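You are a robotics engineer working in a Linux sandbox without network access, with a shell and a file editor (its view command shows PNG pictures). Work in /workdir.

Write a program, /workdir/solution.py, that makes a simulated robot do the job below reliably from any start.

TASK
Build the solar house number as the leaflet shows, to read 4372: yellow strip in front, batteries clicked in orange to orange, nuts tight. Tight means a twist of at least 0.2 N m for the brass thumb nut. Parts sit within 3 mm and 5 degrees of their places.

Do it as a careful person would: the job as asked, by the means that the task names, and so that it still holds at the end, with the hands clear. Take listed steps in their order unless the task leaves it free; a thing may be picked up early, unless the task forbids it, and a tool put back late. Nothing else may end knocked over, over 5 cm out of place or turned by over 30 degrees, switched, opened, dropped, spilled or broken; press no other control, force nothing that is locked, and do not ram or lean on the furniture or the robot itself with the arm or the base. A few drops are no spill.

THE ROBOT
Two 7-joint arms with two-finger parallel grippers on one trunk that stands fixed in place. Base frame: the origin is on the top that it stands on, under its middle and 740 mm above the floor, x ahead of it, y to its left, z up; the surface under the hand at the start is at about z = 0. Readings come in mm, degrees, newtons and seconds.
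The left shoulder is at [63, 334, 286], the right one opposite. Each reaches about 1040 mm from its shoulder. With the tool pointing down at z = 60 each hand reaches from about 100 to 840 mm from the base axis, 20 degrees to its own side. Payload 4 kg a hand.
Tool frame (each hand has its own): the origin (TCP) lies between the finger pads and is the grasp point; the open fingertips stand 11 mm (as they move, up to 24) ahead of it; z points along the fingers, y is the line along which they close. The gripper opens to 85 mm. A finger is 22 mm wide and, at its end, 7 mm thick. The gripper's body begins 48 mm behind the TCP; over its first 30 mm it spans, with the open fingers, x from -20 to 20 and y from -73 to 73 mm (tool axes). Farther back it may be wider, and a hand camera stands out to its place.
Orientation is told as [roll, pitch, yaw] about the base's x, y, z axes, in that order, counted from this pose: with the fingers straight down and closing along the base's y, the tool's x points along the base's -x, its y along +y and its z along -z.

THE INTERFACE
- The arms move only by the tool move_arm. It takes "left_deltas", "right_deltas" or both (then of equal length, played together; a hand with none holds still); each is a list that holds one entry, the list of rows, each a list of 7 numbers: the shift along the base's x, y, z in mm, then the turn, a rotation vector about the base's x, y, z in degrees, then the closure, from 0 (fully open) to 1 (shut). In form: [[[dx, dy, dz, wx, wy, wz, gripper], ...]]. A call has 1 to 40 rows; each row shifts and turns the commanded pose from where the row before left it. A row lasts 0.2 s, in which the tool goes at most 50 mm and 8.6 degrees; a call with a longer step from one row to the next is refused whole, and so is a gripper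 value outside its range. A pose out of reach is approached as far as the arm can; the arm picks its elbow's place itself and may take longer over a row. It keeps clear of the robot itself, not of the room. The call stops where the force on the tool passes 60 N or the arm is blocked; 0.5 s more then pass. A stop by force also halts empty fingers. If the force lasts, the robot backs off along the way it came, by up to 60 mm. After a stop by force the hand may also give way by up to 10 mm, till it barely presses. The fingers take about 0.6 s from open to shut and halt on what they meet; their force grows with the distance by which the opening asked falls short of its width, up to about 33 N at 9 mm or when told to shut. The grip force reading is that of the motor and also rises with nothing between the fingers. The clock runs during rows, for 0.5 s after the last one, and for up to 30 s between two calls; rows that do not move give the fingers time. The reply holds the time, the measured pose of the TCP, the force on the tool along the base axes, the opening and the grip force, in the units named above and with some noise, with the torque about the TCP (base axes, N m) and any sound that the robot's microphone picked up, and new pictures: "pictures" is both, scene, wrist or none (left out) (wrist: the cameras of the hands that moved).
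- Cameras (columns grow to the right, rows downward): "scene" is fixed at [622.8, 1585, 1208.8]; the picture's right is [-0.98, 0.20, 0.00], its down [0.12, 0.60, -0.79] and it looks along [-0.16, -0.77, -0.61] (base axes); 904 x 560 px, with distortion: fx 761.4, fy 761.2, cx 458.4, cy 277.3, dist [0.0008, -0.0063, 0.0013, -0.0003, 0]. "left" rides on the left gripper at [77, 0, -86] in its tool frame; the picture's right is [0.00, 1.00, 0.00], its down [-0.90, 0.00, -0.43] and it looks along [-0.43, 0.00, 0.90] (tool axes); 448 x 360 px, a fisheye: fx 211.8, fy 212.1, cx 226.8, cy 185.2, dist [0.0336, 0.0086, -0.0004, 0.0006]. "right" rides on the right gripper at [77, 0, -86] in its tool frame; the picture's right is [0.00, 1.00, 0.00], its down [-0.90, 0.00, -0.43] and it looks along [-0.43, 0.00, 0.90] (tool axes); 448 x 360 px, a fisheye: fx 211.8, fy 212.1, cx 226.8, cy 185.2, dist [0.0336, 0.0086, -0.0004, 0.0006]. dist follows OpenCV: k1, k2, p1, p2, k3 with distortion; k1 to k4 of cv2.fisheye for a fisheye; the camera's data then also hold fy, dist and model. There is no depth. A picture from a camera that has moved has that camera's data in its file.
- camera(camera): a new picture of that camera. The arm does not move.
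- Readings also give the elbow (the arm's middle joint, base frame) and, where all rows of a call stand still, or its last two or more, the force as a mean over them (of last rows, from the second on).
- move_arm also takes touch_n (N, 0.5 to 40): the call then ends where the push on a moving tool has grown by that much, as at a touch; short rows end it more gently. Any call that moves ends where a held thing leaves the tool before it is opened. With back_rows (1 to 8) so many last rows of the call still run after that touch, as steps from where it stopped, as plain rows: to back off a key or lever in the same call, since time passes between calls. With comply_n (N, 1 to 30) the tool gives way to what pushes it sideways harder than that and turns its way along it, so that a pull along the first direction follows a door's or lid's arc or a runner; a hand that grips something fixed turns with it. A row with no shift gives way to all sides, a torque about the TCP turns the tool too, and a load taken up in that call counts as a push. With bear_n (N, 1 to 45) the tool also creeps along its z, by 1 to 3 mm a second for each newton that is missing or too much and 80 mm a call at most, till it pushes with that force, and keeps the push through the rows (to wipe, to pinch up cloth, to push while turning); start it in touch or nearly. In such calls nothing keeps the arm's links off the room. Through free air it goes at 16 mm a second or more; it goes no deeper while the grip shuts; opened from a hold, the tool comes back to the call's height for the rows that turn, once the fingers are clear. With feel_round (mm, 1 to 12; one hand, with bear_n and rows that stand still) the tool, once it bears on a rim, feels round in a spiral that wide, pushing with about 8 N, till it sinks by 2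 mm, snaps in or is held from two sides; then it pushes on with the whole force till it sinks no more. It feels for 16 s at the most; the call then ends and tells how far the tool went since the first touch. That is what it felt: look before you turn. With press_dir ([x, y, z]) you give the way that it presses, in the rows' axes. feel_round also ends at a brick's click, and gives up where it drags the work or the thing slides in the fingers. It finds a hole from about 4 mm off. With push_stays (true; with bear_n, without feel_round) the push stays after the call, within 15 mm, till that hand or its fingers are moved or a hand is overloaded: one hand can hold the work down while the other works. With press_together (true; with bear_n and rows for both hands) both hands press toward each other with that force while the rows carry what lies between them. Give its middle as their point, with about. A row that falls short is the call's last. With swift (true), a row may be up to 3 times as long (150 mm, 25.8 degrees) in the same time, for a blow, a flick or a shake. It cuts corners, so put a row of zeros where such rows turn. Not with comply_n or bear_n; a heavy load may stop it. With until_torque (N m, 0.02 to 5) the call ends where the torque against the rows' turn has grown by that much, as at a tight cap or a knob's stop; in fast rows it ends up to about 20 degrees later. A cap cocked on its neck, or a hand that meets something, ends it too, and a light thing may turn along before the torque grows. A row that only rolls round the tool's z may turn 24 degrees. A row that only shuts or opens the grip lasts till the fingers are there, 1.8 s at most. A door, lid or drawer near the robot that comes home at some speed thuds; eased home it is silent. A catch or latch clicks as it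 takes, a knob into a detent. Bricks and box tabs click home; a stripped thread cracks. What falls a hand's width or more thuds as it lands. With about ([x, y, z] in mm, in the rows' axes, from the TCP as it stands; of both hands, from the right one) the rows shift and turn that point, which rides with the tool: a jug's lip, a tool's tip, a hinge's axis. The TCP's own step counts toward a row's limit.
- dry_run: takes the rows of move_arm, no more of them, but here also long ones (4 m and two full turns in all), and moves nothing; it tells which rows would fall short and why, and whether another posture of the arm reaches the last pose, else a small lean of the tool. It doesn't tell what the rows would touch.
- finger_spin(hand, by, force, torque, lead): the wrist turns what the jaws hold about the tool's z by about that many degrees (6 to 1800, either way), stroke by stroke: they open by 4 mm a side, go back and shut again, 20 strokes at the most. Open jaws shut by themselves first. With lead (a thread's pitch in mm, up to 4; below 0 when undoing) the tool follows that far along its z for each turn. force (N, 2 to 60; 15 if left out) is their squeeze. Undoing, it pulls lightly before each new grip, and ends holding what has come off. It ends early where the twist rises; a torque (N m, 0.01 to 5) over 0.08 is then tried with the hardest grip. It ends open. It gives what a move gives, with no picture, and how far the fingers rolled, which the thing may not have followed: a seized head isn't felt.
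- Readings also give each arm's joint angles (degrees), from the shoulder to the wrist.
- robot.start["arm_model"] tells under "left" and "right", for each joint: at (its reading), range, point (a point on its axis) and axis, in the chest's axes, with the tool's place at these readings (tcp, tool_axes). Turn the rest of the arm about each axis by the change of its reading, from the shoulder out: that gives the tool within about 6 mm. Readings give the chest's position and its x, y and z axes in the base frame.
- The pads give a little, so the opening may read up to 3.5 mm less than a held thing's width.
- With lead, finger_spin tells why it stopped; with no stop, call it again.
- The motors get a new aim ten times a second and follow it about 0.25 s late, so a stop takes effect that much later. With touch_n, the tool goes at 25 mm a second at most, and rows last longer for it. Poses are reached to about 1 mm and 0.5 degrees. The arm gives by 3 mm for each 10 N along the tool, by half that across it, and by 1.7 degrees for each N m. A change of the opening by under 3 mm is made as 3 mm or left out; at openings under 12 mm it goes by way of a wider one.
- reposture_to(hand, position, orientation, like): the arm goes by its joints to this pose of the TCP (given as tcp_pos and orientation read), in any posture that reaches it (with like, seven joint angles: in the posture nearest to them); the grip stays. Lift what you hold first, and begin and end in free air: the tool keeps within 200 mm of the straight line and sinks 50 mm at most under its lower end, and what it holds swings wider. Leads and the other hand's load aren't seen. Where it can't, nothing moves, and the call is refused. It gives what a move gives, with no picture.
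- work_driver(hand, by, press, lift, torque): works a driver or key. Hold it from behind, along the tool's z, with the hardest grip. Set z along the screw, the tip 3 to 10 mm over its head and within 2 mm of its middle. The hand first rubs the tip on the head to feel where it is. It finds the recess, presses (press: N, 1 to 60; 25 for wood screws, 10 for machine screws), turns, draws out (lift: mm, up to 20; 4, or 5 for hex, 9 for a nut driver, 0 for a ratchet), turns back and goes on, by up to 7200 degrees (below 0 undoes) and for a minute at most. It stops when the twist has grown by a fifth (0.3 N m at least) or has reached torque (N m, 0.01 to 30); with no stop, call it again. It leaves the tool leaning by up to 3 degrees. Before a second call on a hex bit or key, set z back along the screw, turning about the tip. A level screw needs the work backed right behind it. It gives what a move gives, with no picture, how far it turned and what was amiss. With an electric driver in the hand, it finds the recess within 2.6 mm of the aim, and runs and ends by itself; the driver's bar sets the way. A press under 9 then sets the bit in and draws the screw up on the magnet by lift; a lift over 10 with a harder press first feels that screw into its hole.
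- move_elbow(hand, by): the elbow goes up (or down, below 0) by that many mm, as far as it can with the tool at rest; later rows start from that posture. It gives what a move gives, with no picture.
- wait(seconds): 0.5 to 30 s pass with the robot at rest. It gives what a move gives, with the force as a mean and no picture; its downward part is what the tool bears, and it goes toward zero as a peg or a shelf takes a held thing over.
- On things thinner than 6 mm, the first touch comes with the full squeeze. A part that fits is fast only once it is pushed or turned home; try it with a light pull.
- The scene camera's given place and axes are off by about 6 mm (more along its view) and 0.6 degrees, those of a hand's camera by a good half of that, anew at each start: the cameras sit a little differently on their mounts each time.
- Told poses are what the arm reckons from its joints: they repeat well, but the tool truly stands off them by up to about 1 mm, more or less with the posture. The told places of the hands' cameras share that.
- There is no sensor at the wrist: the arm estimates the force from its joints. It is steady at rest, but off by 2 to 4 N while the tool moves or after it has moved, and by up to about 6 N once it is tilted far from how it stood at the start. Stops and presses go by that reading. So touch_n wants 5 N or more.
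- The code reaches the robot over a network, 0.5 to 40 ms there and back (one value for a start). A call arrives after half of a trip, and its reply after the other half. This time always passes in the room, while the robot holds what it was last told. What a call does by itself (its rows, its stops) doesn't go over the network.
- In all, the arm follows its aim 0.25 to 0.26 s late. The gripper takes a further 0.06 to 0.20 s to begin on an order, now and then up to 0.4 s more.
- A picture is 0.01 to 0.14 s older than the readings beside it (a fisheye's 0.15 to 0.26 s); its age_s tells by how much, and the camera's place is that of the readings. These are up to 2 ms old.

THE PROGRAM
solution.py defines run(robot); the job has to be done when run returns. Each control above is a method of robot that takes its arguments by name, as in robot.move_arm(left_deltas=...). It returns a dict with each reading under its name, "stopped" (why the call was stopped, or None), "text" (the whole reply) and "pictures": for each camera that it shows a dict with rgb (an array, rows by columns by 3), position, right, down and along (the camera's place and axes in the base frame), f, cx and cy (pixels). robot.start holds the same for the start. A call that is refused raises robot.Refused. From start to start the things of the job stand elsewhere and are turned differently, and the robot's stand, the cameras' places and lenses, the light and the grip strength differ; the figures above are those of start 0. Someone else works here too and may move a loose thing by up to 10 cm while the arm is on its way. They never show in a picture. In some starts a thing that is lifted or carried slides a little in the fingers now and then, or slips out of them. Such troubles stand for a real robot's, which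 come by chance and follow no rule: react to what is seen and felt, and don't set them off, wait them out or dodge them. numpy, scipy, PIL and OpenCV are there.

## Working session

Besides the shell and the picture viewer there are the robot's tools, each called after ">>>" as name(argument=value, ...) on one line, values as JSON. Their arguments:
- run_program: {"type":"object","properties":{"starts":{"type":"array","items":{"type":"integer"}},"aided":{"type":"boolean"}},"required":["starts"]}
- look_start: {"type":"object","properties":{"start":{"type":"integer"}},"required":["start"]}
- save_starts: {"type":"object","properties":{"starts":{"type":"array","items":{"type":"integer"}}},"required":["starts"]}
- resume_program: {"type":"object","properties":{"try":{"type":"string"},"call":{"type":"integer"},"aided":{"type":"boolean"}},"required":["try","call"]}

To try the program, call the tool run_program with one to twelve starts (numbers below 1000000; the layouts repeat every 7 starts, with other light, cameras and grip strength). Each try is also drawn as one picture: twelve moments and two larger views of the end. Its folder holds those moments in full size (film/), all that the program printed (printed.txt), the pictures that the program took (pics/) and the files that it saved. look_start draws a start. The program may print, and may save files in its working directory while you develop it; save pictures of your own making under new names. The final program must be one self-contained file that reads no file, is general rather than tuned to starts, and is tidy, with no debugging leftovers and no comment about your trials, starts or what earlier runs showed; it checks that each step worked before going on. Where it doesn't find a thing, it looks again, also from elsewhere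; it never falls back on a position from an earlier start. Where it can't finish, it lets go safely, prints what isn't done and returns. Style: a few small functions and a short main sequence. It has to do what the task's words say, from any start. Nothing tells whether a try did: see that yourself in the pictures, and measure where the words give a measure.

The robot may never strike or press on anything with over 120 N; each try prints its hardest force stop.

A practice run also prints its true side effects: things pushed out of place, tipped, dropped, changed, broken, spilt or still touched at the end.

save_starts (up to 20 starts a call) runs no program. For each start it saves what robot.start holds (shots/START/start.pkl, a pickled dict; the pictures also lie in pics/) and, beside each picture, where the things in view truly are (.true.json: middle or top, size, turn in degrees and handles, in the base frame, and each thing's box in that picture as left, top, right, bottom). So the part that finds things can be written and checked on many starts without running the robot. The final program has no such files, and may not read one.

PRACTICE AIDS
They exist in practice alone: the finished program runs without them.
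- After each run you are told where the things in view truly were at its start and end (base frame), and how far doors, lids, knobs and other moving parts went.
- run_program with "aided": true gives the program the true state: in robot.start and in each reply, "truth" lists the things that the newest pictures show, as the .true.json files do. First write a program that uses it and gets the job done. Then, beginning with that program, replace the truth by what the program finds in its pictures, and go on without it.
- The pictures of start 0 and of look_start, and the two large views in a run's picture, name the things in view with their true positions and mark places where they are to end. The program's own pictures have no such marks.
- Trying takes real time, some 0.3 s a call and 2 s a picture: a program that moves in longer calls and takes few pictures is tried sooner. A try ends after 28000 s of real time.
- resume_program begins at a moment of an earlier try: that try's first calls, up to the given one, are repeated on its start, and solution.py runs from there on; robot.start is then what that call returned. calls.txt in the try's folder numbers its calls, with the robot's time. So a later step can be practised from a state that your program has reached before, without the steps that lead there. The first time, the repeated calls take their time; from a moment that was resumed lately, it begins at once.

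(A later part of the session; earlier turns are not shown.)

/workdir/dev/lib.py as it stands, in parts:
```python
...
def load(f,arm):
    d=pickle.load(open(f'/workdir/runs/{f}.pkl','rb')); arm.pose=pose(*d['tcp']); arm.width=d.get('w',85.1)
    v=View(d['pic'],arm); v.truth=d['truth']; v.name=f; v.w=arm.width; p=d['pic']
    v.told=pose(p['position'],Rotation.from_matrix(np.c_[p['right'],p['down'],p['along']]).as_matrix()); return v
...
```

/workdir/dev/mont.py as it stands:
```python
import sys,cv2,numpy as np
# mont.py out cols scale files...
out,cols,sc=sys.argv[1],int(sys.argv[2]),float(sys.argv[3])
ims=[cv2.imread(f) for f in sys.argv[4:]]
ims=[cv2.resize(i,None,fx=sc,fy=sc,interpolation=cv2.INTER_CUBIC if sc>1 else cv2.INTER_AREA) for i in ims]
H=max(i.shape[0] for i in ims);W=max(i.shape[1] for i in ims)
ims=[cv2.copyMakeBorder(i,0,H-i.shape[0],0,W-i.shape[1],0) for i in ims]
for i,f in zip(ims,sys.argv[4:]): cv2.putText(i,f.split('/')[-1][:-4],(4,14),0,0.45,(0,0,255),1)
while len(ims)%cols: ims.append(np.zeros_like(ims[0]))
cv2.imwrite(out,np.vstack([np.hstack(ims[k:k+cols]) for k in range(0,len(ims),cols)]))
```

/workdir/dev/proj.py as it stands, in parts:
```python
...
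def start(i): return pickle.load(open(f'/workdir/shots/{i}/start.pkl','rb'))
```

```bash
cd /workdir; cat src/c_arm.py; cat src/d_vision.py
```

```text
# ---------------------------------------------------------------- arms

TOOL_DOWN = np.diag([-1.0, 1.0, -1.0, 1.0])
UPPER_ARM, FOREARM, WRIST_TO_TCP = 420.8, 314.4, 309.5
LIMIT_MARGIN = np.array([6, 6, 6, 2.5, 6, 5, 8])


def fingertip(width):
    """How far the fingertips stand ahead of the TCP at this opening."""
    return np.sqrt(57.15 ** 2 - (width / 2 - 4.9) ** 2) - 32.6


def hand_balls(width):
    """Balls (x, y, z, radius) in the tool frame that fill the gripper, its camera and the wrist."""
    tip = fingertip(width)
    balls = [(0, 0, -100, 44), (0, 0, -145, 44), (0, 0, -195, 45), (0, 0, -250, 52),
             (76, 0, -98, 24), (50, 0, -115, 20), (58, 28, -158, 24), (58, -28, -158, 24)]
    for side in (-1, 1):
        balls += [(x, side * (width / 2 + 4), tip - up, 4.5) for x in (-7, 7) for up in (4.5, 16, 28)]
        balls += [(0, side * (width / 2 + 13), tip - 50, 19), (0, side * (width / 4 + 32), -64, 20)]
    return np.array(balls, float)


def zyz_angles(rotations, flip):
    sign = -1 if flip else 1
    r = rotations
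    return np.stack([np.arctan2(sign * r[:, 1, 2], sign * r[:, 0, 2]), sign * np.arccos(np.clip(r[:, 2, 2], -1, 1)),
                     np.arctan2(sign * r[:, 2, 1], -sign * r[:, 2, 0])], 1)


class Chain:
    """The kinematics of one arm; postures are rows of seven joint angles."""

    def __init__(self, model, chest):
        self.points, self.axes = np.add(model["point"], chest), unit(np.array(model["axis"]))
        self.tool = pose(np.add(model["tcp"], chest), np.transpose(model["tool_axes"]))
        self.limits = np.transpose(model["range"]) + [LIMIT_MARGIN, -LIMIT_MARGIN]
        self.limits[0, 3] = 18
        self.points, self.axes, self.tool = [part[0] for part in self.frames(-np.array([model["at"]]))]
        self.signs = np.round(self.axes.sum(1))
        self.shoulder = np.array([*self.points[0, :2], self.points[1, 2]])

    def frames(self, postures):
        """Joint points, joint axes and tool pose of each posture."""
        rotation, offset = np.tile(np.eye(3), (len(postures), 1, 1)), np.zeros((len(postures), 3))
        points, axes = [], []
        for point, axis, angles in zip(self.points, self.axes, np.transpose(postures)):
            points.append(rotation @ point + offset)
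            axes.append(rotation @ axis)
            rotation = rotation @ Rotation.from_rotvec(angles[:, None] * axis, degrees=True).as_matrix()
            offset = points[-1] - rotation @ point
        links = np.tile(np.eye(4), (len(postures), 1, 1))
        links[:, :3, :3], links[:, :3, 3] = rotation, offset
        return np.stack(points, 1), np.stack(axes, 1), links @ self.tool

    def allows(self, postures):
        return ((postures > self.limits[0]) & (postures < self.limits[1])).all(-1)

    def converge(self, postures, target):
        """The postures near the given ones that reach the target, and which of them do."""
        for _ in range(4):
            points, axes, tools = self.frames(postures)
            spin = Rotation.from_matrix(target[:3, :3] @ tools[:, :3, :3].transpose(0, 2, 1)).as_rotvec()
            error = np.c_[target[:3, 3] - tools[:, :3, 3], 300 * spin]
            columns = np.concatenate([np.cross(axes, tools[:, None, :3, 3] - points), 300 * axes], 2)
            weights = np.linalg.solve(columns.transpose(0, 2, 1) @ columns + 4 * np.eye(6), error[..., None])
            postures = postures + np.degrees(columns @ weights)[..., 0]
        return postures, (np.linalg.norm(error, axis=1) < 1) & self.allows(postures)

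    def postures(self, target):
        """Postures that reach the target with the elbow at various places, and how awkward each is."""
        reach = place(target, (0, 0, -WRIST_TO_TCP)) - self.shoulder
        length, line = np.linalg.norm(reach), unit(reach)
        if not 240 < length < UPPER_ARM + FOREARM - 1:
            return np.zeros((0, 7)), np.zeros(0)
        along = (UPPER_ARM ** 2 - FOREARM ** 2 + length ** 2) / (2 * length)
        up = unit(Z - line * line[2])
        swivel = np.radians([0, -8, 8, -18, 18, -30, 30, -45, 45, -60, 60])[:, None]
        elbow = line * along + np.sqrt(UPPER_ARM ** 2 - along ** 2) * (np.cos(swivel) * up + np.sin(swivel) * np.cross(line, up))
        upper, lower, hinge = unit(elbow), unit(reach - elbow), unit(np.cross(elbow, reach))
        upper_frame = np.stack([np.cross(hinge, upper), hinge, upper], 2)
        wrist_frame = np.stack([np.cross(hinge, lower), hinge, lower], 1) @ target[:3, :3] @ self.tool[:3, :3].T
        bend = np.arccos((upper * lower).sum(1))
        seeds = np.degrees(np.concatenate([np.c_[zyz_angles(upper_frame, a), bend, zyz_angles(wrist_frame, b)]
                                           for a in (0, 1) for b in (0, 1)])) * self.signs
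        usable = (np.abs(seeds[:, 2]) < 110) & (np.abs(seeds[:, 4]) < 120)
        postures, reached = self.converge(seeds[usable], target) if usable.any() else (seeds[:0], usable[:0])
        postures, swivel = postures[reached], np.degrees(np.tile(swivel[:, 0], 4))[usable][reached]
        cramp = np.clip(20 - np.minimum(postures - self.limits[0], self.limits[1] - postures), 0, None) * [1, 1, 1, .5, 1, 1, 2]
        return postures, np.abs(swivel) + 0.3 * np.abs(postures[:, [2, 4]]).sum(1) + cramp.sum(1)

    def follow(self, posture, targets):
        """The postures passed on straight tool moves through the targets, or None where a joint runs out."""
        passed, now = [posture], self.frames([posture])[2][0]
        for target in targets:
            step = step_between(now, target)
            count = int(max(np.linalg.norm(step[:3]) / 15, np.linalg.norm(step[3:]) / 6)) + 1
            for _ in range(count):
                now = advance(now, step / count)
                postures, reached = self.converge(passed[-1][None], now)
                if not reached[0] or np.abs(postures[0] - passed[-1]).max() > 25:
                    return None
                passed.append(postures[0])
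        return np.array(passed)

    def balls(self, postures, tool_balls):
        """Centres and radii of the balls that fill the arm from the shoulder to what it holds."""
        points, axes, tools = self.frames(postures)
        shoulder, elbow, wrist = np.broadcast_to(self.shoulder, points[:, 0].shape), points[:, 3], points[:, 5]
        links = [shoulder + share * (elbow - shoulder) for share in (0, .17, .33, .5, .67, .83, 1)]
        links += [elbow + share * (wrist - elbow) for share in (.2, .4, .6, .8, 1)]
        hand = tool_balls[:, :3] @ tools[:, :3, :3].transpose(0, 2, 1) + tools[:, None, :3, 3]
        radii = [62, 62, 56, 50, 54, 60, 66, 58, 50, 42, 48, 54]
        return np.concatenate([np.stack(links, 1), hand], 1), np.r_[radii, tool_balls[:, 3]]


# ---------------------------------------------------------------- measuring in pictures

SIDE_SHADE = np.array([0.68, 0.6, 0.5])


def finger_solids(width):
    """The pads, whose outlines are used, and the links and body that only hide things."""
    tip, inner = fingertip(width), width / 2
    solids = [box((-22, 22), (-48, 48), (-140, -48), None)]
    for side in (-1, 1):
        links = (([(inner + 5, tip - 4), (inner + 14, tip - 4), (inner + 19, tip - 38), (inner + 5, tip - 38)], 9),
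                 ([(inner - 2, tip - 34), (inner + 34, tip - 38), (76, -90), (0, -80)], 22))
        solids += [prism(*[[(x, side * y, z) for y, z in ring] for x in (-half, half)], None) for ring, half in links]
        solids.append(box((-11, 11), (side * inner, side * (inner + 7.3)), (tip - 37.5, tip), BLACK))
    return solids


class View:
    """A hand camera's picture, balanced so that the table has the colour WOOD."""

    def __init__(self, picture, arm):
        self.arm, self.tool, self.fingers = arm, arm.pose, Shape(finger_solids(arm.width))
        self.focal, self.centre = np.array([picture["f"], picture["fy"]]), np.array([picture["cx"], picture["cy"]])
        self.angles = np.linspace(0, np.pi, 3000)
        self.radii = self.angles * np.polyval([*picture["dist"][::-1], 1], np.minimum(self.angles, 1.5) ** 2)
        image = np.float32(picture["rgb"])
        red, green, blue = image[:240:3, ::3].reshape(-1, 3).T + 1
        wooden = (red > 70) & (np.abs(green / red - 0.84) < 0.13) & (np.abs(blue / red - 0.58) < 0.2)
        table = np.median([red[wooden], green[wooden], blue[wooden]], axis=1) if wooden.sum() > 300 else WOOD
        self.image = image * np.float32(np.divide(WOOD, table))

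    @property
    def camera(self):
        return self.tool @ self.arm.camera.local

    def pixels(self, points):
        local = place(inverse(self.camera), points)
        angle = np.arctan2(np.linalg.norm(local[..., :2], axis=-1), local[..., 2])
        return self.centre + self.focal * unit(local[..., :2]) * np.interp(angle, self.angles, self.radii)[..., None]

    def rays(self, pixels):
        flat = (pixels - self.centre) / self.focal
        angle = np.interp(np.linalg.norm(flat, axis=-1, keepdims=True), self.radii, self.angles)
        return np.concatenate([unit(flat) * np.sin(angle), np.cos(angle)], -1) @ self.camera[:3, :3].T

    def shows(self, pixels):
        size = np.array(self.image.shape[1::-1])
        inside = ((pixels > 3) & (pixels < size - 4)).all(-1)
        return inside & (np.linalg.norm(pixels - self.centre, axis=-1) < size[0] / 2)

    def colours(self, pixels, image=None):
        grid = np.float32(pixels)
        return cv2.remap(self.image if image is None else image, grid[..., 0], grid[..., 1], cv2.INTER_LINEAR)

    def body(self, part):
        """Shape and pose of a part; an arm stands for its fingers as they were in this picture."""
        return (self.fingers, self.tool) if part is self.arm else (part.shape, part.pose)

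    def render(self, pixels, parts):
        """The colour expected at each pixel, and the part and face that give it."""
        rays, origin = self.rays(pixels), self.camera[:3, 3]
        depth, colour = np.full(len(rays), np.inf), np.tile(np.float64(WOOD), (len(rays), 1))
        hits = np.full((len(rays), 2), -1)
        for index, (shape, where) in enumerate(map(self.body, parts)):
            reach, face = shape.cast(place(inverse(where), origin), rays @ where[:3, :3])
            nearer = reach < depth
            light = np.clip(shape.normals[face[nearer]] @ where[2, :3], 0, 1)[:, None]
            colour[nearer] = shape.colours[face[nearer]] * (SIDE_SHADE + light * (1 - SIDE_SHADE))
            depth[nearer], hits[nearer, 0], hits[nearer, 1] = reach[nearer], index, face[nearer]
        return colour, hits


def edge_samples(view, part, others):
    """Points on the part's edges that should show clearly, with their pixels, normals and colour steps."""
    shape, where = view.body(part)
    edges = shape.front_edges(place(inverse(where), view.camera[:3, 3]))
    ends = shape.corners[edges[:, :2]]
    lengths = np.linalg.norm(np.diff(view.pixels(place(where, ends)), axis=1)[:, 0], axis=1)
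    counts = np.clip(2.2 * np.sqrt(lengths) - 2, 1, 40).astype(int)
    shares = np.concatenate([np.zeros(0)] + [(np.arange(count) + 0.5) / count for count in counts])[:, None]
    edges, ends = np.repeat(edges, counts, 0), np.repeat(ends, counts, 0)
    points = ends[:, 0] + shares * (ends[:, 1] - ends[:, 0])
    pixels = view.pixels(place(where, points))
    normals = unit(view.pixels(place(where, points + 0.01 * unit(ends[:, 1] - ends[:, 0]))) - pixels)[:, ::-1] * [1, -1]
    probes = pixels[:, None] + np.array([-0.1, 0.1, -1.4, 1.4, -3, 3])[:, None] * normals[:, None]
    parts = [part] + [other for other in [view.arm, *others] if other is not part]
    colours, hits = view.render(probes.reshape(-1, 2), parts)
    colours, hits = colours.reshape(-1, 6, 3), hits.reshape(-1, 6, 2)[:, :2]
    step = colours[:, 0] - colours[:, 1]
    contrast, clutter = np.linalg.norm(step, axis=1), np.linalg.norm(colours[:, 2:4] - colours[:, :2], axis=2).max(1)
    own = ((hits[..., :1] == 0) & (hits[..., 1:] == edges[:, None, 2:])).any((1, 2))
    keep = own & view.shows(pixels) & (contrast > 40) & (clutter < contrast / 2) & ~np.isnan(colours).any((1, 2))
    return points[keep], pixels[keep], normals[keep], step[keep]


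def match_edges(view, part, others, reach):
    """Where the part's edges are found within reach pixels: points, pixels, normals and weights (0: not found)."""
    points, pixels, normals, steps = edge_samples(view, part, others)
    if not len(points):
        return points, pixels, normals, np.zeros(0)
    offsets = np.arange(-reach - 1, reach + 1.01, 0.25)
    lines = pixels[:, None] + offsets[:, None] * normals[:, None]
    profiles = sum(view.colours(lines + aside * normals[:, None, ::-1] * [1, -1]) for aside in (-1, 0, 1)) / 3
    slopes = np.einsum("nsc,nc->ns", profiles[:, :-6] - profiles[:, 6:], unit(steps))
    before, peak, after, offsets = slopes[:, :-2], slopes[:, 1:-1], slopes[:, 2:], offsets[4:-4]
    merit = np.where((peak >= before) & (peak > after), peak * np.exp(-0.5 * (offsets / (reach + 1)) ** 2), 0)
    best = np.arange(len(points)), merit.argmax(1)
    before, peak, after = before[best], peak[best], after[best]
    found = (merit[best] > 0) & (peak > np.maximum(8, 0.12 * np.linalg.norm(steps, axis=1)))
    offset = offsets[best[1]] + found * 0.125 * (after - before) / np.maximum(2 * peak - before - after, 1e-6)
    offset += EDGE_BIAS * np.sign(steps.sum(1)) * -1
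    return points, pixels + offset[:, None] * normals, normals, found * np.minimum(peak / 40, 1)


def edge_errors(matches):
    """The distances in pixels between the modelled edges and the found ones, and their weights."""
    errors = [((view.pixels(place(view.body(part)[1], points)) - pixels) * normals).sum(1)
              for view, part, (points, pixels, normals, _) in matches]
    return np.concatenate(errors), np.concatenate([match[2][3] for match in matches])


def fit(pairs, freedom, others, reaches=(6, 3, 2)):
    """Adjust poses until the edges of each (view, part) pair lie on those in the picture.

    freedom gives for each part or camera how far it may be off (mm and degrees, in its carrier's axes).
    Returns the share of each pair's edges that then agree.
    """
    starts, spread = [item.local for item in freedom], np.concatenate(list(freedom.values()), dtype=float)
    free, state = np.flatnonzero(spread), np.zeros(len(spread))

    def errors_at(values):
        for item, start, step in zip(freedom, starts, (values * spread).reshape(-1, 6)):
            item.local = advance(start, step)
        return edge_errors(matches)

    for reach in reaches:
        matches = [(view, part, match_edges(view, part, others, reach)) for view, part in pairs]
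        errors, weights = errors_at(state)
        slopes = np.transpose([errors_at(state + 1e-3 * axis)[0] - errors for axis in np.eye(len(state))[free]]) / 1e-3
        change = np.zeros(len(free))
        for scale in (reach, reach / 2, reach / 4, reach / 4):
            trust = weights / (1 + ((errors + slopes @ change) / scale) ** 2) / (0.2 * reach + 0.2) ** 2
            change = -np.linalg.solve(slopes.T * trust @ slopes + np.eye(len(free)), slopes.T * trust @ errors + state[free])
        state[free] += change
        errors_at(state)
    return [agreement(match) for match in matches]


def agreement(match):
    errors, weights = edge_errors([match])
    return np.sum((weights > 0) & (np.abs(errors) < 1.2)) / (len(errors) + 3)
```

```bash
cd /workdir; cat dev/lib.py; cat dev/fit2.py; cat dev/hb.py
```

```text
import sys,pickle,glob,time
for f in ('a_geometry','c_arm'): exec(open(f'/workdir/src/{f}.py').read())
np.set_printoptions(precision=2,suppress=True,linewidth=180)
WOOD=(200,168,118); BLACK=(48,47,50); GREY=(100,102,108); STEEL=(170,168,165); YELLOW=(215,185,90); ORANGE=(205,105,35); GREEN=(45,125,65)
WHITE=(215,213,208); BRASS=(170,135,40); BLUE=(35,40,85); PALE=(215,200,120)
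EDGE_BIAS=0.
exec(open('/workdir/src/d_vision.py').read())
class P:
    def __init__(s,shape=None,local=None,carrier=None): s.shape,s.local,s.carrier=shape,local,carrier
    @property
    def pose(s): return s.local if s.carrier is None else s.carrier.pose@s.local
class A:
    def __init__(s): s.camera=P(local=None); s.pose=np.eye(4); s.width=85
def mount0():
    a=np.radians(25.5); return pose((76.9,0,-86.2),np.c_[[0,1,0],[-np.cos(a),0,-np.sin(a)],[-np.sin(a),0,np.cos(a)]])
def load(f,arm):
    d=pickle.load(open(f'/workdir/runs/{f}.pkl','rb')); arm.pose=pose(*d['tcp']); arm.width=d.get('w',85.1)
    v=View(d['pic'],arm); v.truth=d['truth']; v.name=f; v.w=arm.width; p=d['pic']
    v.told=pose(p['position'],Rotation.from_matrix(np.c_[p['right'],p['down'],p['along']]).as_matrix()); return v
def draw(v,parts,ms=(),S=3):
    im=cv2.resize((255*np.clip(v.image[:,:,::-1]/255,0,1)**.7).astype(np.uint8),None,fx=S,fy=S,interpolation=cv2.INTER_CUBIC)
    for p in parts:
        sh,T=v.body(p); o=place(inverse(T),v.camera[:3,3]); fa=sh.normals@o>sh.offsets
        E=sh.edges[fa[sh.edges[:,2]]!=fa[sh.edges[:,3]]]; C=place(T,sh.corners); t=np.linspace(0,1,12)[:,None]
        for e in E: cv2.polylines(im,[np.int32(np.clip((v.pixels(C[e[0]]*(1-t)+C[e[1]]*t)+.5)*S-.5,-1e4,1e4)*16)],False,(0,255,0),1,cv2.LINE_AA,4)
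    for m in ms:
        for u,w in zip(m[1],m[3]): cv2.circle(im,tuple(np.int32(((u+.5)*S-.5)*16)),20,(0,0,255) if w>0 else (255,0,0),-1,cv2.LINE_AA,4)
    return im
from lib import *
import lib
GAM=float(sys.argv[1]) if len(sys.argv)>1 else 1.
def frame(p):
    S=[box((-p['fx'],p['fx']),(-p['fy'],p['fy']),(0,p['plate']),BLACK),box((-p['lx'],p['lx']),(p['ly0'],p['ly1']),(13,14.3),YELLOW)]
    for k in range(-2,3):
        x=k*68; S.append(box((x-(9.5 if k>-2 else 3),x+(9.5 if k<2 else 3)),(-10,10),(14,78),None))
    for s in (-1,1):
        x=s*p['sx']
        S+=[rod((x,0,14),(x,0,106),p['pr'],BLACK),rod((x,0,106),(x,0,127.5),p['sr'],STEEL),rod((x,0,127.5),(x,0,p['st']),p['sr'],STEEL,2)]
    return Shape(S)
def rail(p):
    S=[box((-p['rx'],p['rx']),(-p['rw'],p['rw']),(0,p['rt']),GREY),box((-p['yx'],p['yx']),(-p['yw'],-p['rw']+.1),(2,p['y1']),PALE)]
    for k in (-1,0,1):
        x=k*p['bp']
        S+=[box((x+p['c0'],x+p['c1']),(-p['cw'],p['cw']),(10,22),ORANGE),box((x-p['d1'],x-p['d0']),(-p['cw'],p['cw']),(10,22),STEEL)]
        S+=[box((x+p['mx']-p['ml'],x+p['mx']+p['ml']),(p['my']-1,p['my']+1),(9,p['rt']+.2),WHITE),box((x+p['mx']-1,x+p['mx']+1),(p['my']-p['ml'],p['my']+p['ml']),(9,p['rt']+.2),WHITE)]
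    for s in (-1,1): S.append(rod((s*p['rh'],0,1),(s*p['rh'],0,p['rt']+.1),p['rr'],(40,36,30)))
    return Shape(S)
def hood(p):
    return Shape([box((-p['hl'],p['hl']),(-p['hw'],p['hw']),(0,p['ht']),BLACK),box((-p['hx'],p['hx']),(-p['hb'],p['hb']),(5,p['hh']),BLACK),box((-p['sxx'],p['sxx']),(-p['syy'],p['syy']),(20,p['hh']+.3),(30,35,100))])
def tile(p): return Shape([box((-p['tw'],p['tw']),(-p['tt'],p['tt']),(0,p['th']),WHITE)])
def battery(p): return Shape([rod((-p['b0'],0,0),(p['bm'],0,0),p['br'],GREEN),rod((p['bm'],0,0),(p['b1'],0,0),p['br'],ORANGE)])
def nut(p): return Shape([rod((0,0,0),(0,0,p['n0']),p['nh'],BRASS),rod((0,0,p['n0']),(0,0,16),p['nr'],BRASS),rod((0,0,10),(0,0,16.1),p['ni'],(50,38,12))])
def fingers(p,w):
    S=finger_solids(w); t=fingertip(w)+p['gt']+p['gu']*(85-w)/50+p['gv']*(85-w)*(35-w)/600; i=w/2+p['gi']+p['gj']*(85-w)/50
    for k,side in ((3,-1),(6,1)): S[k]=box((-p['gx'],p['gx']),(side*i,side*(i+p['gy'])),(t-37.5,t),BLACK)
    return Shape(S)
par=dict(fx=165,fy=40,plate=14,lx=50,ly0=-34,ly1=-22,sx=150,pr=8,sr=3,st=129,
 rx=165,rw=24,rt=11,yx=129,yw=26,y1=9,bp=66,c0=25.8,c1=28.7,d0=25.8,d1=28.7,cw=7.5,mx=20.5,my=-16.3,ml=4,rh=150,rr=4,
 hl=165,hw=24,ht=6,hx=106,hb=24,hh=23.5,sxx=102,syy=20,tw=30,tt=4,th=90,b0=25,bm=9,b1=23.5,br=7,n0=6,nh=7.8,nr=13,ni=3,gt=-.5,gu=-2,gv=0,gj=0,gi=0,gx=11,gy=6.4)
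build=dict(frame=frame,rail=rail,hood=hood,tile=tile,battery=battery,nut=nut)
arms={'left':A(),'right':A()}
for h,m in (('left',[-1.6,-1.5,9.1,.29,.61,0]),('right',[-2.9,2.1,-5.4,0,.08,-.07])): arms[h].camera.local=mount0()@nudge(m)
def part(kind,x,y,z,yaw,sig=(2,2,.01,.01,.01,1)):
    q=P(build[kind](par),shift(x,y,z)@turn(z=yaw)); q.kind=kind; q.sig=sig; return q
F=part('frame',258.4,-31.7,0,-83); R0=part('rail',123.3,-37.9,0,-101.7); H0=part('hood',363.3,-406.8,0,-113.1)
tiles=[part('tile',x,y,8,-64,(2,2,.01,1,.01,1)) for x,y in ((340,306),(258,224),(304,378),(189,363),(224,293))]
bats=[part('battery',185,-269,13,-12),part('battery',176,-310,13,168),part('battery',168,-351,13,-12)]
nuts=[part('nut',109,-456,0,0,(2,2,.01,.01,.01,.01)),part('nut',208,-479,0,0,(2,2,.01,.01,.01,.01))]
N2=part('nut',330,-399,0,0,(2,2,.01,.01,.01,.01))
R1=part('rail',258.2,-31.7,106,-83); R2=part('rail',258.2,-31.7,106,-83); T1=part('tile',245.5,69.6,14,-83,(2,2,.01,1,1,1)); H1=part('hood',363.3,-406.8,0,-113.1)
B1=part('battery',266,-97,124,-83,(2,2,.5,.01,1,1));B2=part('battery',258,-32,124,-83,(2,2,.5,.01,1,1))
all0=[F,R0,H0]+tiles+bats+nuts
V=[]
def add(r,names,h,parts):
    for n in names.split():
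        v=load(r+'_start4/'+n,arms[h]); v.parts=parts; v.image=np.float32(200*(v.image/200)**GAM); V.append(v)
add('003',' '.join(f'frame{k}' for k in range(11))+' '+' '.join(f'rack{k}' for k in range(6)),'left',all0)
add('003','hood0 hood1 hood2 hood3 hood4 hood5 rail0 rail1 rail2 rail3 rest0 rest1 nut0 nut1','right',all0)
add('008','post0 post2 post4 post5 over t0 t1 t2','left',all0)
add('008','t9','left',[F,R0,T1])
add('010','r0 r1','right',[F,R0,T1]); add('010','r7','right',[F,R1,T1])
add('011','b00 b01','left',bats+nuts); add('012','b16','left',[F,R2,B1,B2])
add('012','h0 h1','right',[H0]+nuts); add('013','n0 n1 n2','right',nuts); add('013','n5','right',[N2])
parts=list({id(p):p for v in V for p in v.parts}.values()); keys=list(par); par0=dict(par)
bias={'left':0.,'right':0.}; hand={id(a):h for h,a in arms.items()}
for v in V: v.tool0=v.tool; v.d=np.zeros(6)
tot={id(p):np.zeros(6) for p in parts}
for reach in (5,4,2,2):
    shapes={k:build[k](par) for k in build}
    for p in parts: p.shape=shapes[p.kind]
    dsh={k:[(build[k](dict(par,**{n:par[n]+.01})).corners-shapes[k].corners)/.01 for n in keys] for k in build}
    n=len(keys)+6*len(parts)+14; Hs=np.zeros((n,n)); g=np.zeros(n); keep=[]; stat={}
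    for v in V:
        v.fingers=fingers(par,v.w); rows=[]; v.ms=[]
        for p in v.parts+([v.arm] if v.w>25 else []):
            m=match_edges(v,p,v.parts,reach); v.ms.append(m); ok=m[3]>0
            if ok.sum()<6: continue
            pts,px,no,w=[a[ok] for a in m]; sh,T=v.body(p)
            ds=dsh[p.kind] if p is not v.arm else [(fingers(dict(par,**{k:par[k]+.01}),v.w).corners-sh.corners)/.01 if k[0]=='g' else 0*sh.corners for k in keys]
            a,b=sh.corners[sh.edges[:,0]],sh.corners[sh.edges[:,1]]; t=np.clip(((pts[:,None]-a)*(b-a)).sum(2)/((b-a)**2).sum(1),0,1)
            k=np.linalg.norm(a+t[...,None]*(b-a)-pts[:,None],axis=2).argmin(1); t=t[np.arange(len(k)),k][:,None]; e=sh.edges[k]
            W=place(T,pts); u0=v.pixels(W); G=np.stack([((v.pixels(W+.01*ax)-u0)*no).sum(1)/.01 for ax in np.eye(3)],1)
            dark=np.sign((v.colours((px+1.5*no)[None])-v.colours((px-1.5*no)[None]))[0].sum(1))
            hi=list(arms).index(hand[id(v.arm)])
            r=((u0-px)*no).sum(1)+bias[hand[id(v.arm)]]*dark
            J=np.zeros((len(r),n+6))
            for i,d in enumerate(ds): J[:,i]=(((d[e[:,0]]*(1-t)+d[e[:,1]]*t)@T[:3,:3].T)*G).sum(1)
            tw=lambda c: np.c_[G,np.radians(np.cross(W-c,G))]
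            if p is not v.arm:
                j=len(keys)+6*[id(q) for q in parts].index(id(p)); J[:,j:j+6]=tw(T[:3,3]); J[:,n:]=-tw(v.tool[:3,3])
            Jc=-tw(v.camera[:3,3]); Rt=v.tool[:3,:3]; J[:,n-14+6*hi:n-8+6*hi]=np.c_[Jc[:,:3]@Rt,Jc[:,3:]@Rt]; J[:,n-2+hi]=dark
            rows.append((J,r,w/(1+(r/(reach/4))**2)/.6**2)); stat.setdefault(getattr(p,'kind','finger'),[]).append((r,len(m[3])))
        J,r,w=[np.concatenate(x) for x in zip(*rows)]; Hv=J.T*w@J; gv=J.T*w@r
        pr=1/np.array([.4]*3+[.06]*3)**2; Hv[n:,n:]+=np.diag(pr); gv[n:]+=pr*v.d; Hi=np.linalg.inv(Hv[n:,n:])
        Hs+=Hv[:n,:n]-Hv[:n,n:]@Hi@Hv[n:,:n]; g+=gv[:n]-Hv[:n,n:]@Hi@gv[n:]; keep.append((Hi,Hv[n:,:n],gv[n:]))
    sig=np.r_[[.01 if k in ('sx',) else 1 for k in keys],np.concatenate([p.sig for p in parts]),[9]*14]
    cur=np.r_[[par[k]-par0[k] for k in keys],np.concatenate([tot[id(p)] for p in parts]),np.zeros(14)]
    C=np.linalg.inv(Hs+np.diag(1/sig**2)); x=-C@(g+cur/sig**2)
    for i,k in enumerate(keys): par[k]+=x[i]
    for i,p in enumerate(parts): d=x[len(keys)+6*i:][:6]; p.local=advance(p.local,d); tot[id(p)]+=d
    for i,h in enumerate(arms): arms[h].camera.local=advance(arms[h].camera.local,x[n-14+6*i:][:6]); bias[h]+=x[n-2+i]
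    for v,(Hi,B,gv) in zip(V,keep): v.d=v.d-Hi@(gv+B@x); v.tool=advance(v.tool0,v.d)
print(' '.join(f'{k}={par[k]:.2f}' for k in keys)); print('bias',bias,{h:step_between(mount0(),a.camera.local) for h,a in arms.items()})
print({k:(round(float(np.sqrt(np.mean(np.minimum(np.concatenate([a for a,_ in s])**2,1)))),2),sum(len(a) for a,_ in s),sum(b for _,b in s)) for k,s in stat.items()})
print([(p.kind,p.local[:2,3].round(1).tolist(),round(heading(p.local),2)) for p in parts]); print('view sd',np.std([v.d for v in V],0),'mean L',np.mean([v.d for v in V if v.arm is arms['left']],0),'R',np.mean([v.d for v in V if v.arm is arms['right']],0))
pickle.dump({h:a.camera.local for h,a in arms.items()},open('mount4.pkl','wb'))
by={v.name.split('/')[1]:v for v in V}
cv2.imwrite('/workdir/v/a.png',np.vstack([np.hstack([draw(by[i],by[i].parts+[by[i].arm],by[i].ms,2) for i in r]) for r in (('over','t1'),)]))
import pickle
np.set_printoptions(precision=2,suppress=True,linewidth=200)
DOWN=np.diag([-1.,1,-1,1])
def log(*a):
    with open('log.txt','a') as f: print(*a,file=f)
class H:
    def __init__(s,robot,hand,g=0.):
        s.r=robot; s.h=hand; s.g=g; s.take(robot.start); s.aim=s.tool
    def take(s,r):
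        s.last=r; h=s.h
        s.tool=pose(r[h+'_tcp_pos'],Rotation.from_euler('xyz',r[h+'_orientation'],degrees=True).as_matrix())@DOWN
        s.f=np.array(r[h+'_ft_force']); s.tq=np.array(r[h+'_ft_torque']); s.w=r[h+'_grip_width']; s.gf=r[h+'_grasp_force']
    def say(s,tag,F=None):
        T=s.tool if F is None else inverse(F)@s.tool
        f=s.f if F is None else F[:3,:3].T@s.f
        txt=s.last['text']; extra=[l for l in txt.split('\n') if not l.startswith(('left','right','chest','time_s','truth','stopped'))]
        log(tag,'t',s.last['time_s'],'p',T[:3,3],'f',f,'w',s.w,'stop',str(s.last['stopped'])[:17],'|',' / '.join(extra)[:400])
    def go(s,T,g=None,step=45.,turn_=8.,still=0,**kw):
        if g is not None: s.g=g
        d=step_between(s.aim,T); n=int(max(1,np.ceil(np.linalg.norm(d[:3])/step),np.ceil(np.linalg.norm(d[3:])/turn_)))
        rows=[[*map(float,d/n),float(s.g)]]*n+[[0.]*6+[float(s.g)]]*still
        s.aim=T
        while rows:
            s.take(s.r.move_arm(**{s.h+'_deltas':[rows[:40]]},**kw)); rows=rows[40:]
            if s.last['stopped']: s.aim=s.tool; break
        if 'bear_n' in kw or 'comply_n' in kw: s.aim=s.tool
        if not kw and gap(s.tool,T)[0]>2.5: s.say('SHORT %s'%step_between(T,s.tool)); assert gap(s.tool,T)[0]<12
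    def exact(s,T):
        s.go(T)
        e=step_between(s.tool,T)
        if np.linalg.norm(e[:3])>1.5: s.go(advance(s.aim,e))
    def grip(s,g): s.go(s.aim,g)
    def up(s,dz,**k): s.go(shift(z=dz)@s.aim,**k)
    def shot(s,name):
        r=s.r.move_arm(**{s.h+'_deltas':[[[0.]*6+[float(s.g)]]]},pictures='wrist'); s.take(r)
        pic=r['pictures'][s.h]
        pickle.dump({'pic':pic,'truth':r.get('truth'),'tcp':(s.tool[:3,3],s.tool[:3,:3]),'w':s.w},open(name+'.pkl','wb'))
        cv2.imwrite(name+'.png',pic['rgb'][:,:,::-1]); return r.get('truth')
    def scene(s,name):
        r=s.r.camera(camera='scene'); cv2.imwrite(name+'.png',r['pictures']['scene']['rgb'][:,:,::-1]); return r.get('truth')
def tp(truth,name,k=0):
    t=[x for x in truth if name in x['name']][k]; return pose(t['centre'])@turn(z=t['yaw'])
def camat(p,yaw,pitch=0):
    R=turn(z=yaw)@turn(y=pitch)@DOWN
    return pose(p)@R@shift(-77,0,86)
FR=shift(258.4,-31.7)@turn(z=-83)
def show(tr,*names): log([(t['name'][-7:],place(inverse(FR),t['centre']).round(1).tolist(),t['yaw'],t['tilt']) for t in tr if any(n in t['name'] for n in names)])
MODEL=None
def travel(s,T):
    ch=Chain(MODEL[s.h],[0,0,285.8]); q=np.array(s.last[s.h+'_joint angles']); Q,c=ch.postures(T)
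    k=np.argmin(c+.3*np.abs(Q-q).max(1)); goto(s,Q[k]); s.go(T)
def goto(s,Q):
    ch=Chain(MODEL[s.h],[0,0,285.8]); q=np.array(s.last[s.h+'_joint angles']); n=int(np.abs(Q-q).max()/70)+1
    for i in range(1,n+1):
        qq=q+(Q-q)*i/n; t=ch.frames([qq])[2][0]
        s.take(s.r.reposture_to(hand=s.h,position=t[:3,3].tolist(),orientation=Rotation.from_matrix((t@DOWN)[:3,:3]).as_euler('xyz',degrees=True).tolist(),like=qq.tolist()))
    s.aim=s.tool
H.travel=travel; H.goto=goto
```

```bash
cd /workdir; ls runs/003_start4 | head -80 | tr '\n' ' '; echo; ls runs/005_start0 runs/004_start2 runs/006_start5 runs/007_start4 | tr '\n' ' '; echo; ls shots/4 shots/4/pics; cat shots/4/pics/*scene.true.json | head -c 2500
```

```text
calls.txt film film.png frame0.pkl frame0.png frame1.pkl frame1.png frame10.pkl frame10.png frame2.pkl frame2.png frame3.pkl frame3.png frame4.pkl frame4.png frame5.pkl frame5.png frame6.pkl frame6.png frame7.pkl frame7.png frame8.pkl frame8.png frame9.pkl frame9.png hood0.pkl hood0.png hood1.pkl hood1.png hood2.pkl hood2.png hood3.pkl hood3.png hood4.pkl hood4.png hood5.pkl hood5.png nut0.pkl nut0.png nut1.pkl nut1.png pics printed.txt rack0.pkl rack0.png rack1.pkl rack1.png rack2.pkl rack2.png rack3.pkl rack3.png rack4.pkl rack4.png rack5.pkl rack5.png rail0.pkl rail0.png rail1.pkl rail1.png rail2.pkl rail2.png rail3.pkl rail3.png rest0.pkl rest0.png rest1.pkl rest1.png solution.py 
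runs/004_start2: calls.txt film film.png pics printed.txt solution.py  runs/005_start0: calls.txt film film.png pics printed.txt solution.py  runs/006_start5: calls.txt film film.png g0.pkl g0.png g10.pkl g10.png g2.pkl g2.png g4.pkl g4.png g5.pkl g5.png g6.pkl g6.png g7.pkl g7.png g8.pkl g8.png g9.pkl g9.png log.txt pics printed.txt solution.py  runs/007_start4: calls.txt film film.png log.txt pics printed.txt solution.py 
shots/4:
pics
start.pkl

shots/4/pics:
000_left.json
000_left.png
000_left.true.json
000_right.json
000_right.png
000_right.true.json
000_scene.json
000_scene.png
000_scene.true.json
{"time_s": 0.0, "things": [{"name": "house number frame", "centre": [258.0, -32.0, 65.0], "size": [330.0, 80.0, 129.0], "yaw": -83.0, "tilt": 0, "foot_top_z": [0.0, 129.0], "box": [338, 227, 492, 336]}, {"name": "number four tile", "centre": [340.0, 306.0, 53.0], "size": [60.0, 9.0, 90.0], "yaw": -64.0, "tilt": 0, "foot_top_z": [8.0, 98.0], "box": [307, 164, 339, 196]}, {"name": "number three tile", "centre": [258.0, 224.0, 53.0], "size": [60.0, 9.0, 90.0], "yaw": -64.0, "tilt": 0, "foot_top_z": [8.0, 98.0], "box": [305, 204, 339, 236]}, {"name": "number seven tile", "centre": [304.0, 378.0, 53.0], "size": [60.0, 9.0, 90.0], "yaw": -64.0, "tilt": 0, "foot_top_z": [8.0, 98.0], "box": [273, 159, 305, 191]}, {"name": "number two tile", "centre": [189.0, 363.0, 53.0], "size": [60.0, 9.0, 90.0], "yaw": -64.0, "tilt": 0, "foot_top_z": [8.0, 98.0], "box": [236, 192, 273, 224]}, {"name": "lamp rail", "centre": [122.0, -38.0, 11.0], "size": [330.0, 50.0, 22.0], "yaw": -102.0, "tilt": 0, "foot_top_z": [0.0, 22.0], "box": [315, 281, 429, 408]}, {"name": "solar panel hood", "centre": [363.0, -407.0, 12.0], "size": [330.0, 48.0, 24.0], "yaw": -113.0, "tilt": 0, "foot_top_z": [0.0, 24.0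], "box": [576, 348, 656, 440]}, {"name": "solar light battery", "centre": [185.0, -269.0, 13.0], "size": [50.0, 14.0, 14.0], "yaw": -12.0, "tilt": 0, "foot_top_z": [6.0, 20.0]}, {"name": "solar light battery", "centre": [176.0, -310.0, 13.0], "size": [50.0, 14.0, 14.0], "yaw": 168.0, "tilt": 0, "foot_top_z": [6.0, 20.0], "box": [491, 390, 508, 406]}, {"name": "solar light battery", "centre": [168.0, -351.0, 13.0], "size": [50.0, 14.0, 14.0], "yaw": -12.0, "tilt": 0, "foot_top_z": [6.0, 20.0], "box": [498, 405, 522, 426]}, {"name": "brass thumb nut", "centre": [109.0, -456.0, 8.0], "size": [26.0, 26.0, 16.0], "yaw": -107.0, "tilt": 0, "foot_top_z": [0.0, 16.0], "box": [530, 467, 545, 483]}, {"name": "brass thumb nut", "centre": [208.0, -479.0, 8.0], "size": [26.0, 26.0, 16.0], "yaw": -67.0, "tilt": 0, "foot_top_z": [0.0, 16.0], "box": [573, 435, 589, 450]}, {"name": "leaflet", "centre": [526.0, -11.0, 133.0], "size": [420.0, 193.0, 265.0], "yaw": -95.0, "tilt": 0, "foot_top_z": [0.0, 265.0], "box": [390, 70, 588, 295]}, {"name": "number five tile", "centre": [224.0, 293.0, 53.0], "size": [60.0, 9.0, 90.0], "yaw": -64.0, "tilt": 0, "foot_top_z": [8.0, 98.0], "box": [271, 198, 305, 230]}, {"name": "cell rest", "centre": [176.0, -310.0, 4.0], "size": [130.0, 68.0, 8.0], "yaw": -102.0, "tilt"
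```

View /workdir/start0/pics/000_scene.png

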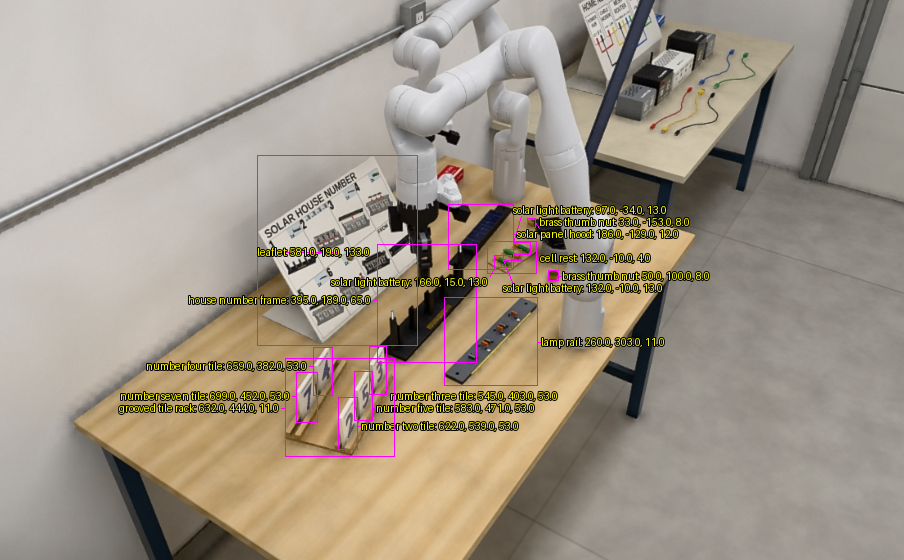

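```bash
cd /workdir; python3 dev/mont.py v/m.png 4 1 runs/006_start5/g0.png runs/006_start5/g2.png runs/006_start5/g4.png runs/006_start5/g5.png runs/006_start5/g6.png runs/006_start5/g7.png runs/006_start5/g8.png runs/006_start5/g10.png runs/003_start4/rack0.png runs/003_start4/rack2.png runs/003_start4/rest0.png runs/003_start4/nut0.png; python3 - <<'E'
import json
for t in json.load(open('shots/4/pics/000_scene.true.json'))['things'][12:]: print(t)
E
python3 - <<'E'
import pickle
for s in range(8):
    d=pickle.load(open(f'/workdir/shots/{s}/start.pkl','rb'))
    print(s,d['left_tcp_pos'],d['left_orientation'],d['right_tcp_pos'],d['right_orientation'],d['left_joint angles'],d['right_joint angles'])
print(d.keys())
E
```

```text
{'name': 'leaflet', 'centre': [526.0, -11.0, 133.0], 'size': [420.0, 193.0, 265.0], 'yaw': -95.0, 'tilt': 0, 'foot_top_z': [0.0, 265.0], 'box': [390, 70, 588, 295]}
{'name': 'number five tile', 'centre': [224.0, 293.0, 53.0], 'size': [60.0, 9.0, 90.0], 'yaw': -64.0, 'tilt': 0, 'foot_top_z': [8.0, 98.0], 'box': [271, 198, 305, 230]}
{'name': 'cell rest', 'centre': [176.0, -310.0, 4.0], 'size': [130.0, 68.0, 8.0], 'yaw': -102.0, 'tilt': 0, 'foot_top_z': [0.0, 9.0], 'box': [491, 376, 532, 439]}
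{'name': 'grooved tile rack', 'centre': [273.0, 318.0, 11.0], 'size': [230.0, 150.0, 22.0], 'yaw': -64.0, 'tilt': 0, 'foot_top_z': [0.0, 22.0], 'box': [239, 176, 360, 247]}
0 [450.8, 436.0, 355.4] [0.0, 0.0, 0.0] [376.0, -3.4, 282.3] [0.0, 0.0, 0.0] [35.0, 22.5, 74.8, 84.8, -21.7, 89.0, -140.9] [45.5, 21.2, -0.3, 84.7, 0.1, 74.1, 134.1]
1 [365.8, 555.7, 357.7] [0.0, 0.0, -0.2] [376.7, 18.3, 296.7] [0.1, -0.1, -0.1] [-18.1, 9.1, 22.5, 87.6, -3.5, 83.9, -139.2] [47.8, 22.8, 0.4, 79.6, -0.1, 77.5, 132.5]
2 [427.8, 168.6, 335.5] [0.0, 0.0, 0.0] [432.8, -156.2, 320.1] [0.0, 0.0, 0.0] [-4.8, 16.2, -38.0, 85.8, 10.0, 81.5, 146.4] [-6.3, 19.2, -43.5, 86.4, 13.3, 79.7, 142.0]
3 [206.6, 781.6, 274.6] [0.0, 0.1, 0.0] [371.8, 57.8, 291.7] [0.0, 0.1, -0.1] [-60.6, 24.4, 17.7, 82.1, -7.4, 74.7, -101.3] [51.2, 26.7, 0.2, 74.3, -0.1, 79.0, 129.0]
4 [375.1, 27.2, 266.6] [0.0, 0.0, 0.0] [427.1, -337.5, 310.6] [0.0, -0.1, -0.1] [25.3, 21.9, -26.3, 89.4, 10.0, 71.0, 126.8] [119.8, -40.6, 78.6, 98.0, 39.7, 91.2, 136.2]
5 [414.4, 627.8, 279.8] [0.0, 0.0, 0.0] [374.9, 33.6, 310.2] [0.0, 0.0, -0.1] [-29.1, 22.5, 16.5, 83.8, -6.5, 74.5, -133.9] [48.5, 23.9, -0.6, 75.3, 0.3, 80.7, 130.8]
6 [465.8, 590.9, 251.8] [0.0, 0.0, 0.0] [376.0, 8.5, 301.0] [0.0, 0.0, 0.0] [-15.4, 27.2, 27.3, 83.7, -12.7, 72.2, -136.0] [46.7, 21.7, -0.2, 80.5, 0.0, 77.8, 133.2]
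7 [414.4, 351.9, 349.8] [0.0, -0.1, 0.0] [376.4, -0.9, 288.7] [0.0, 0.0, 0.0] [115.9, -39.3, 73.4, 93.8, 37.9, 97.3, 138.7] [45.8, 21.2, -0.3, 83.5, 0.1, 75.2, 133.9]
dict_keys(['stopped', 'text', 'time_s', 'left_tcp_pos', 'left_orientation', 'left_ft_force', 'left_ft_torque', 'left_grip_width', 'left_grasp_force', 'left_joint angles', 'left_elbow', 'right_tcp_pos', 'right_orientation', 'right_ft_force', 'right_ft_torque', 'right_grip_width', 'right_grasp_force', 'right_joint angles', 'right_elbow', 'chest position', 'chest axes', 'pictures', 'arm_model'])
```

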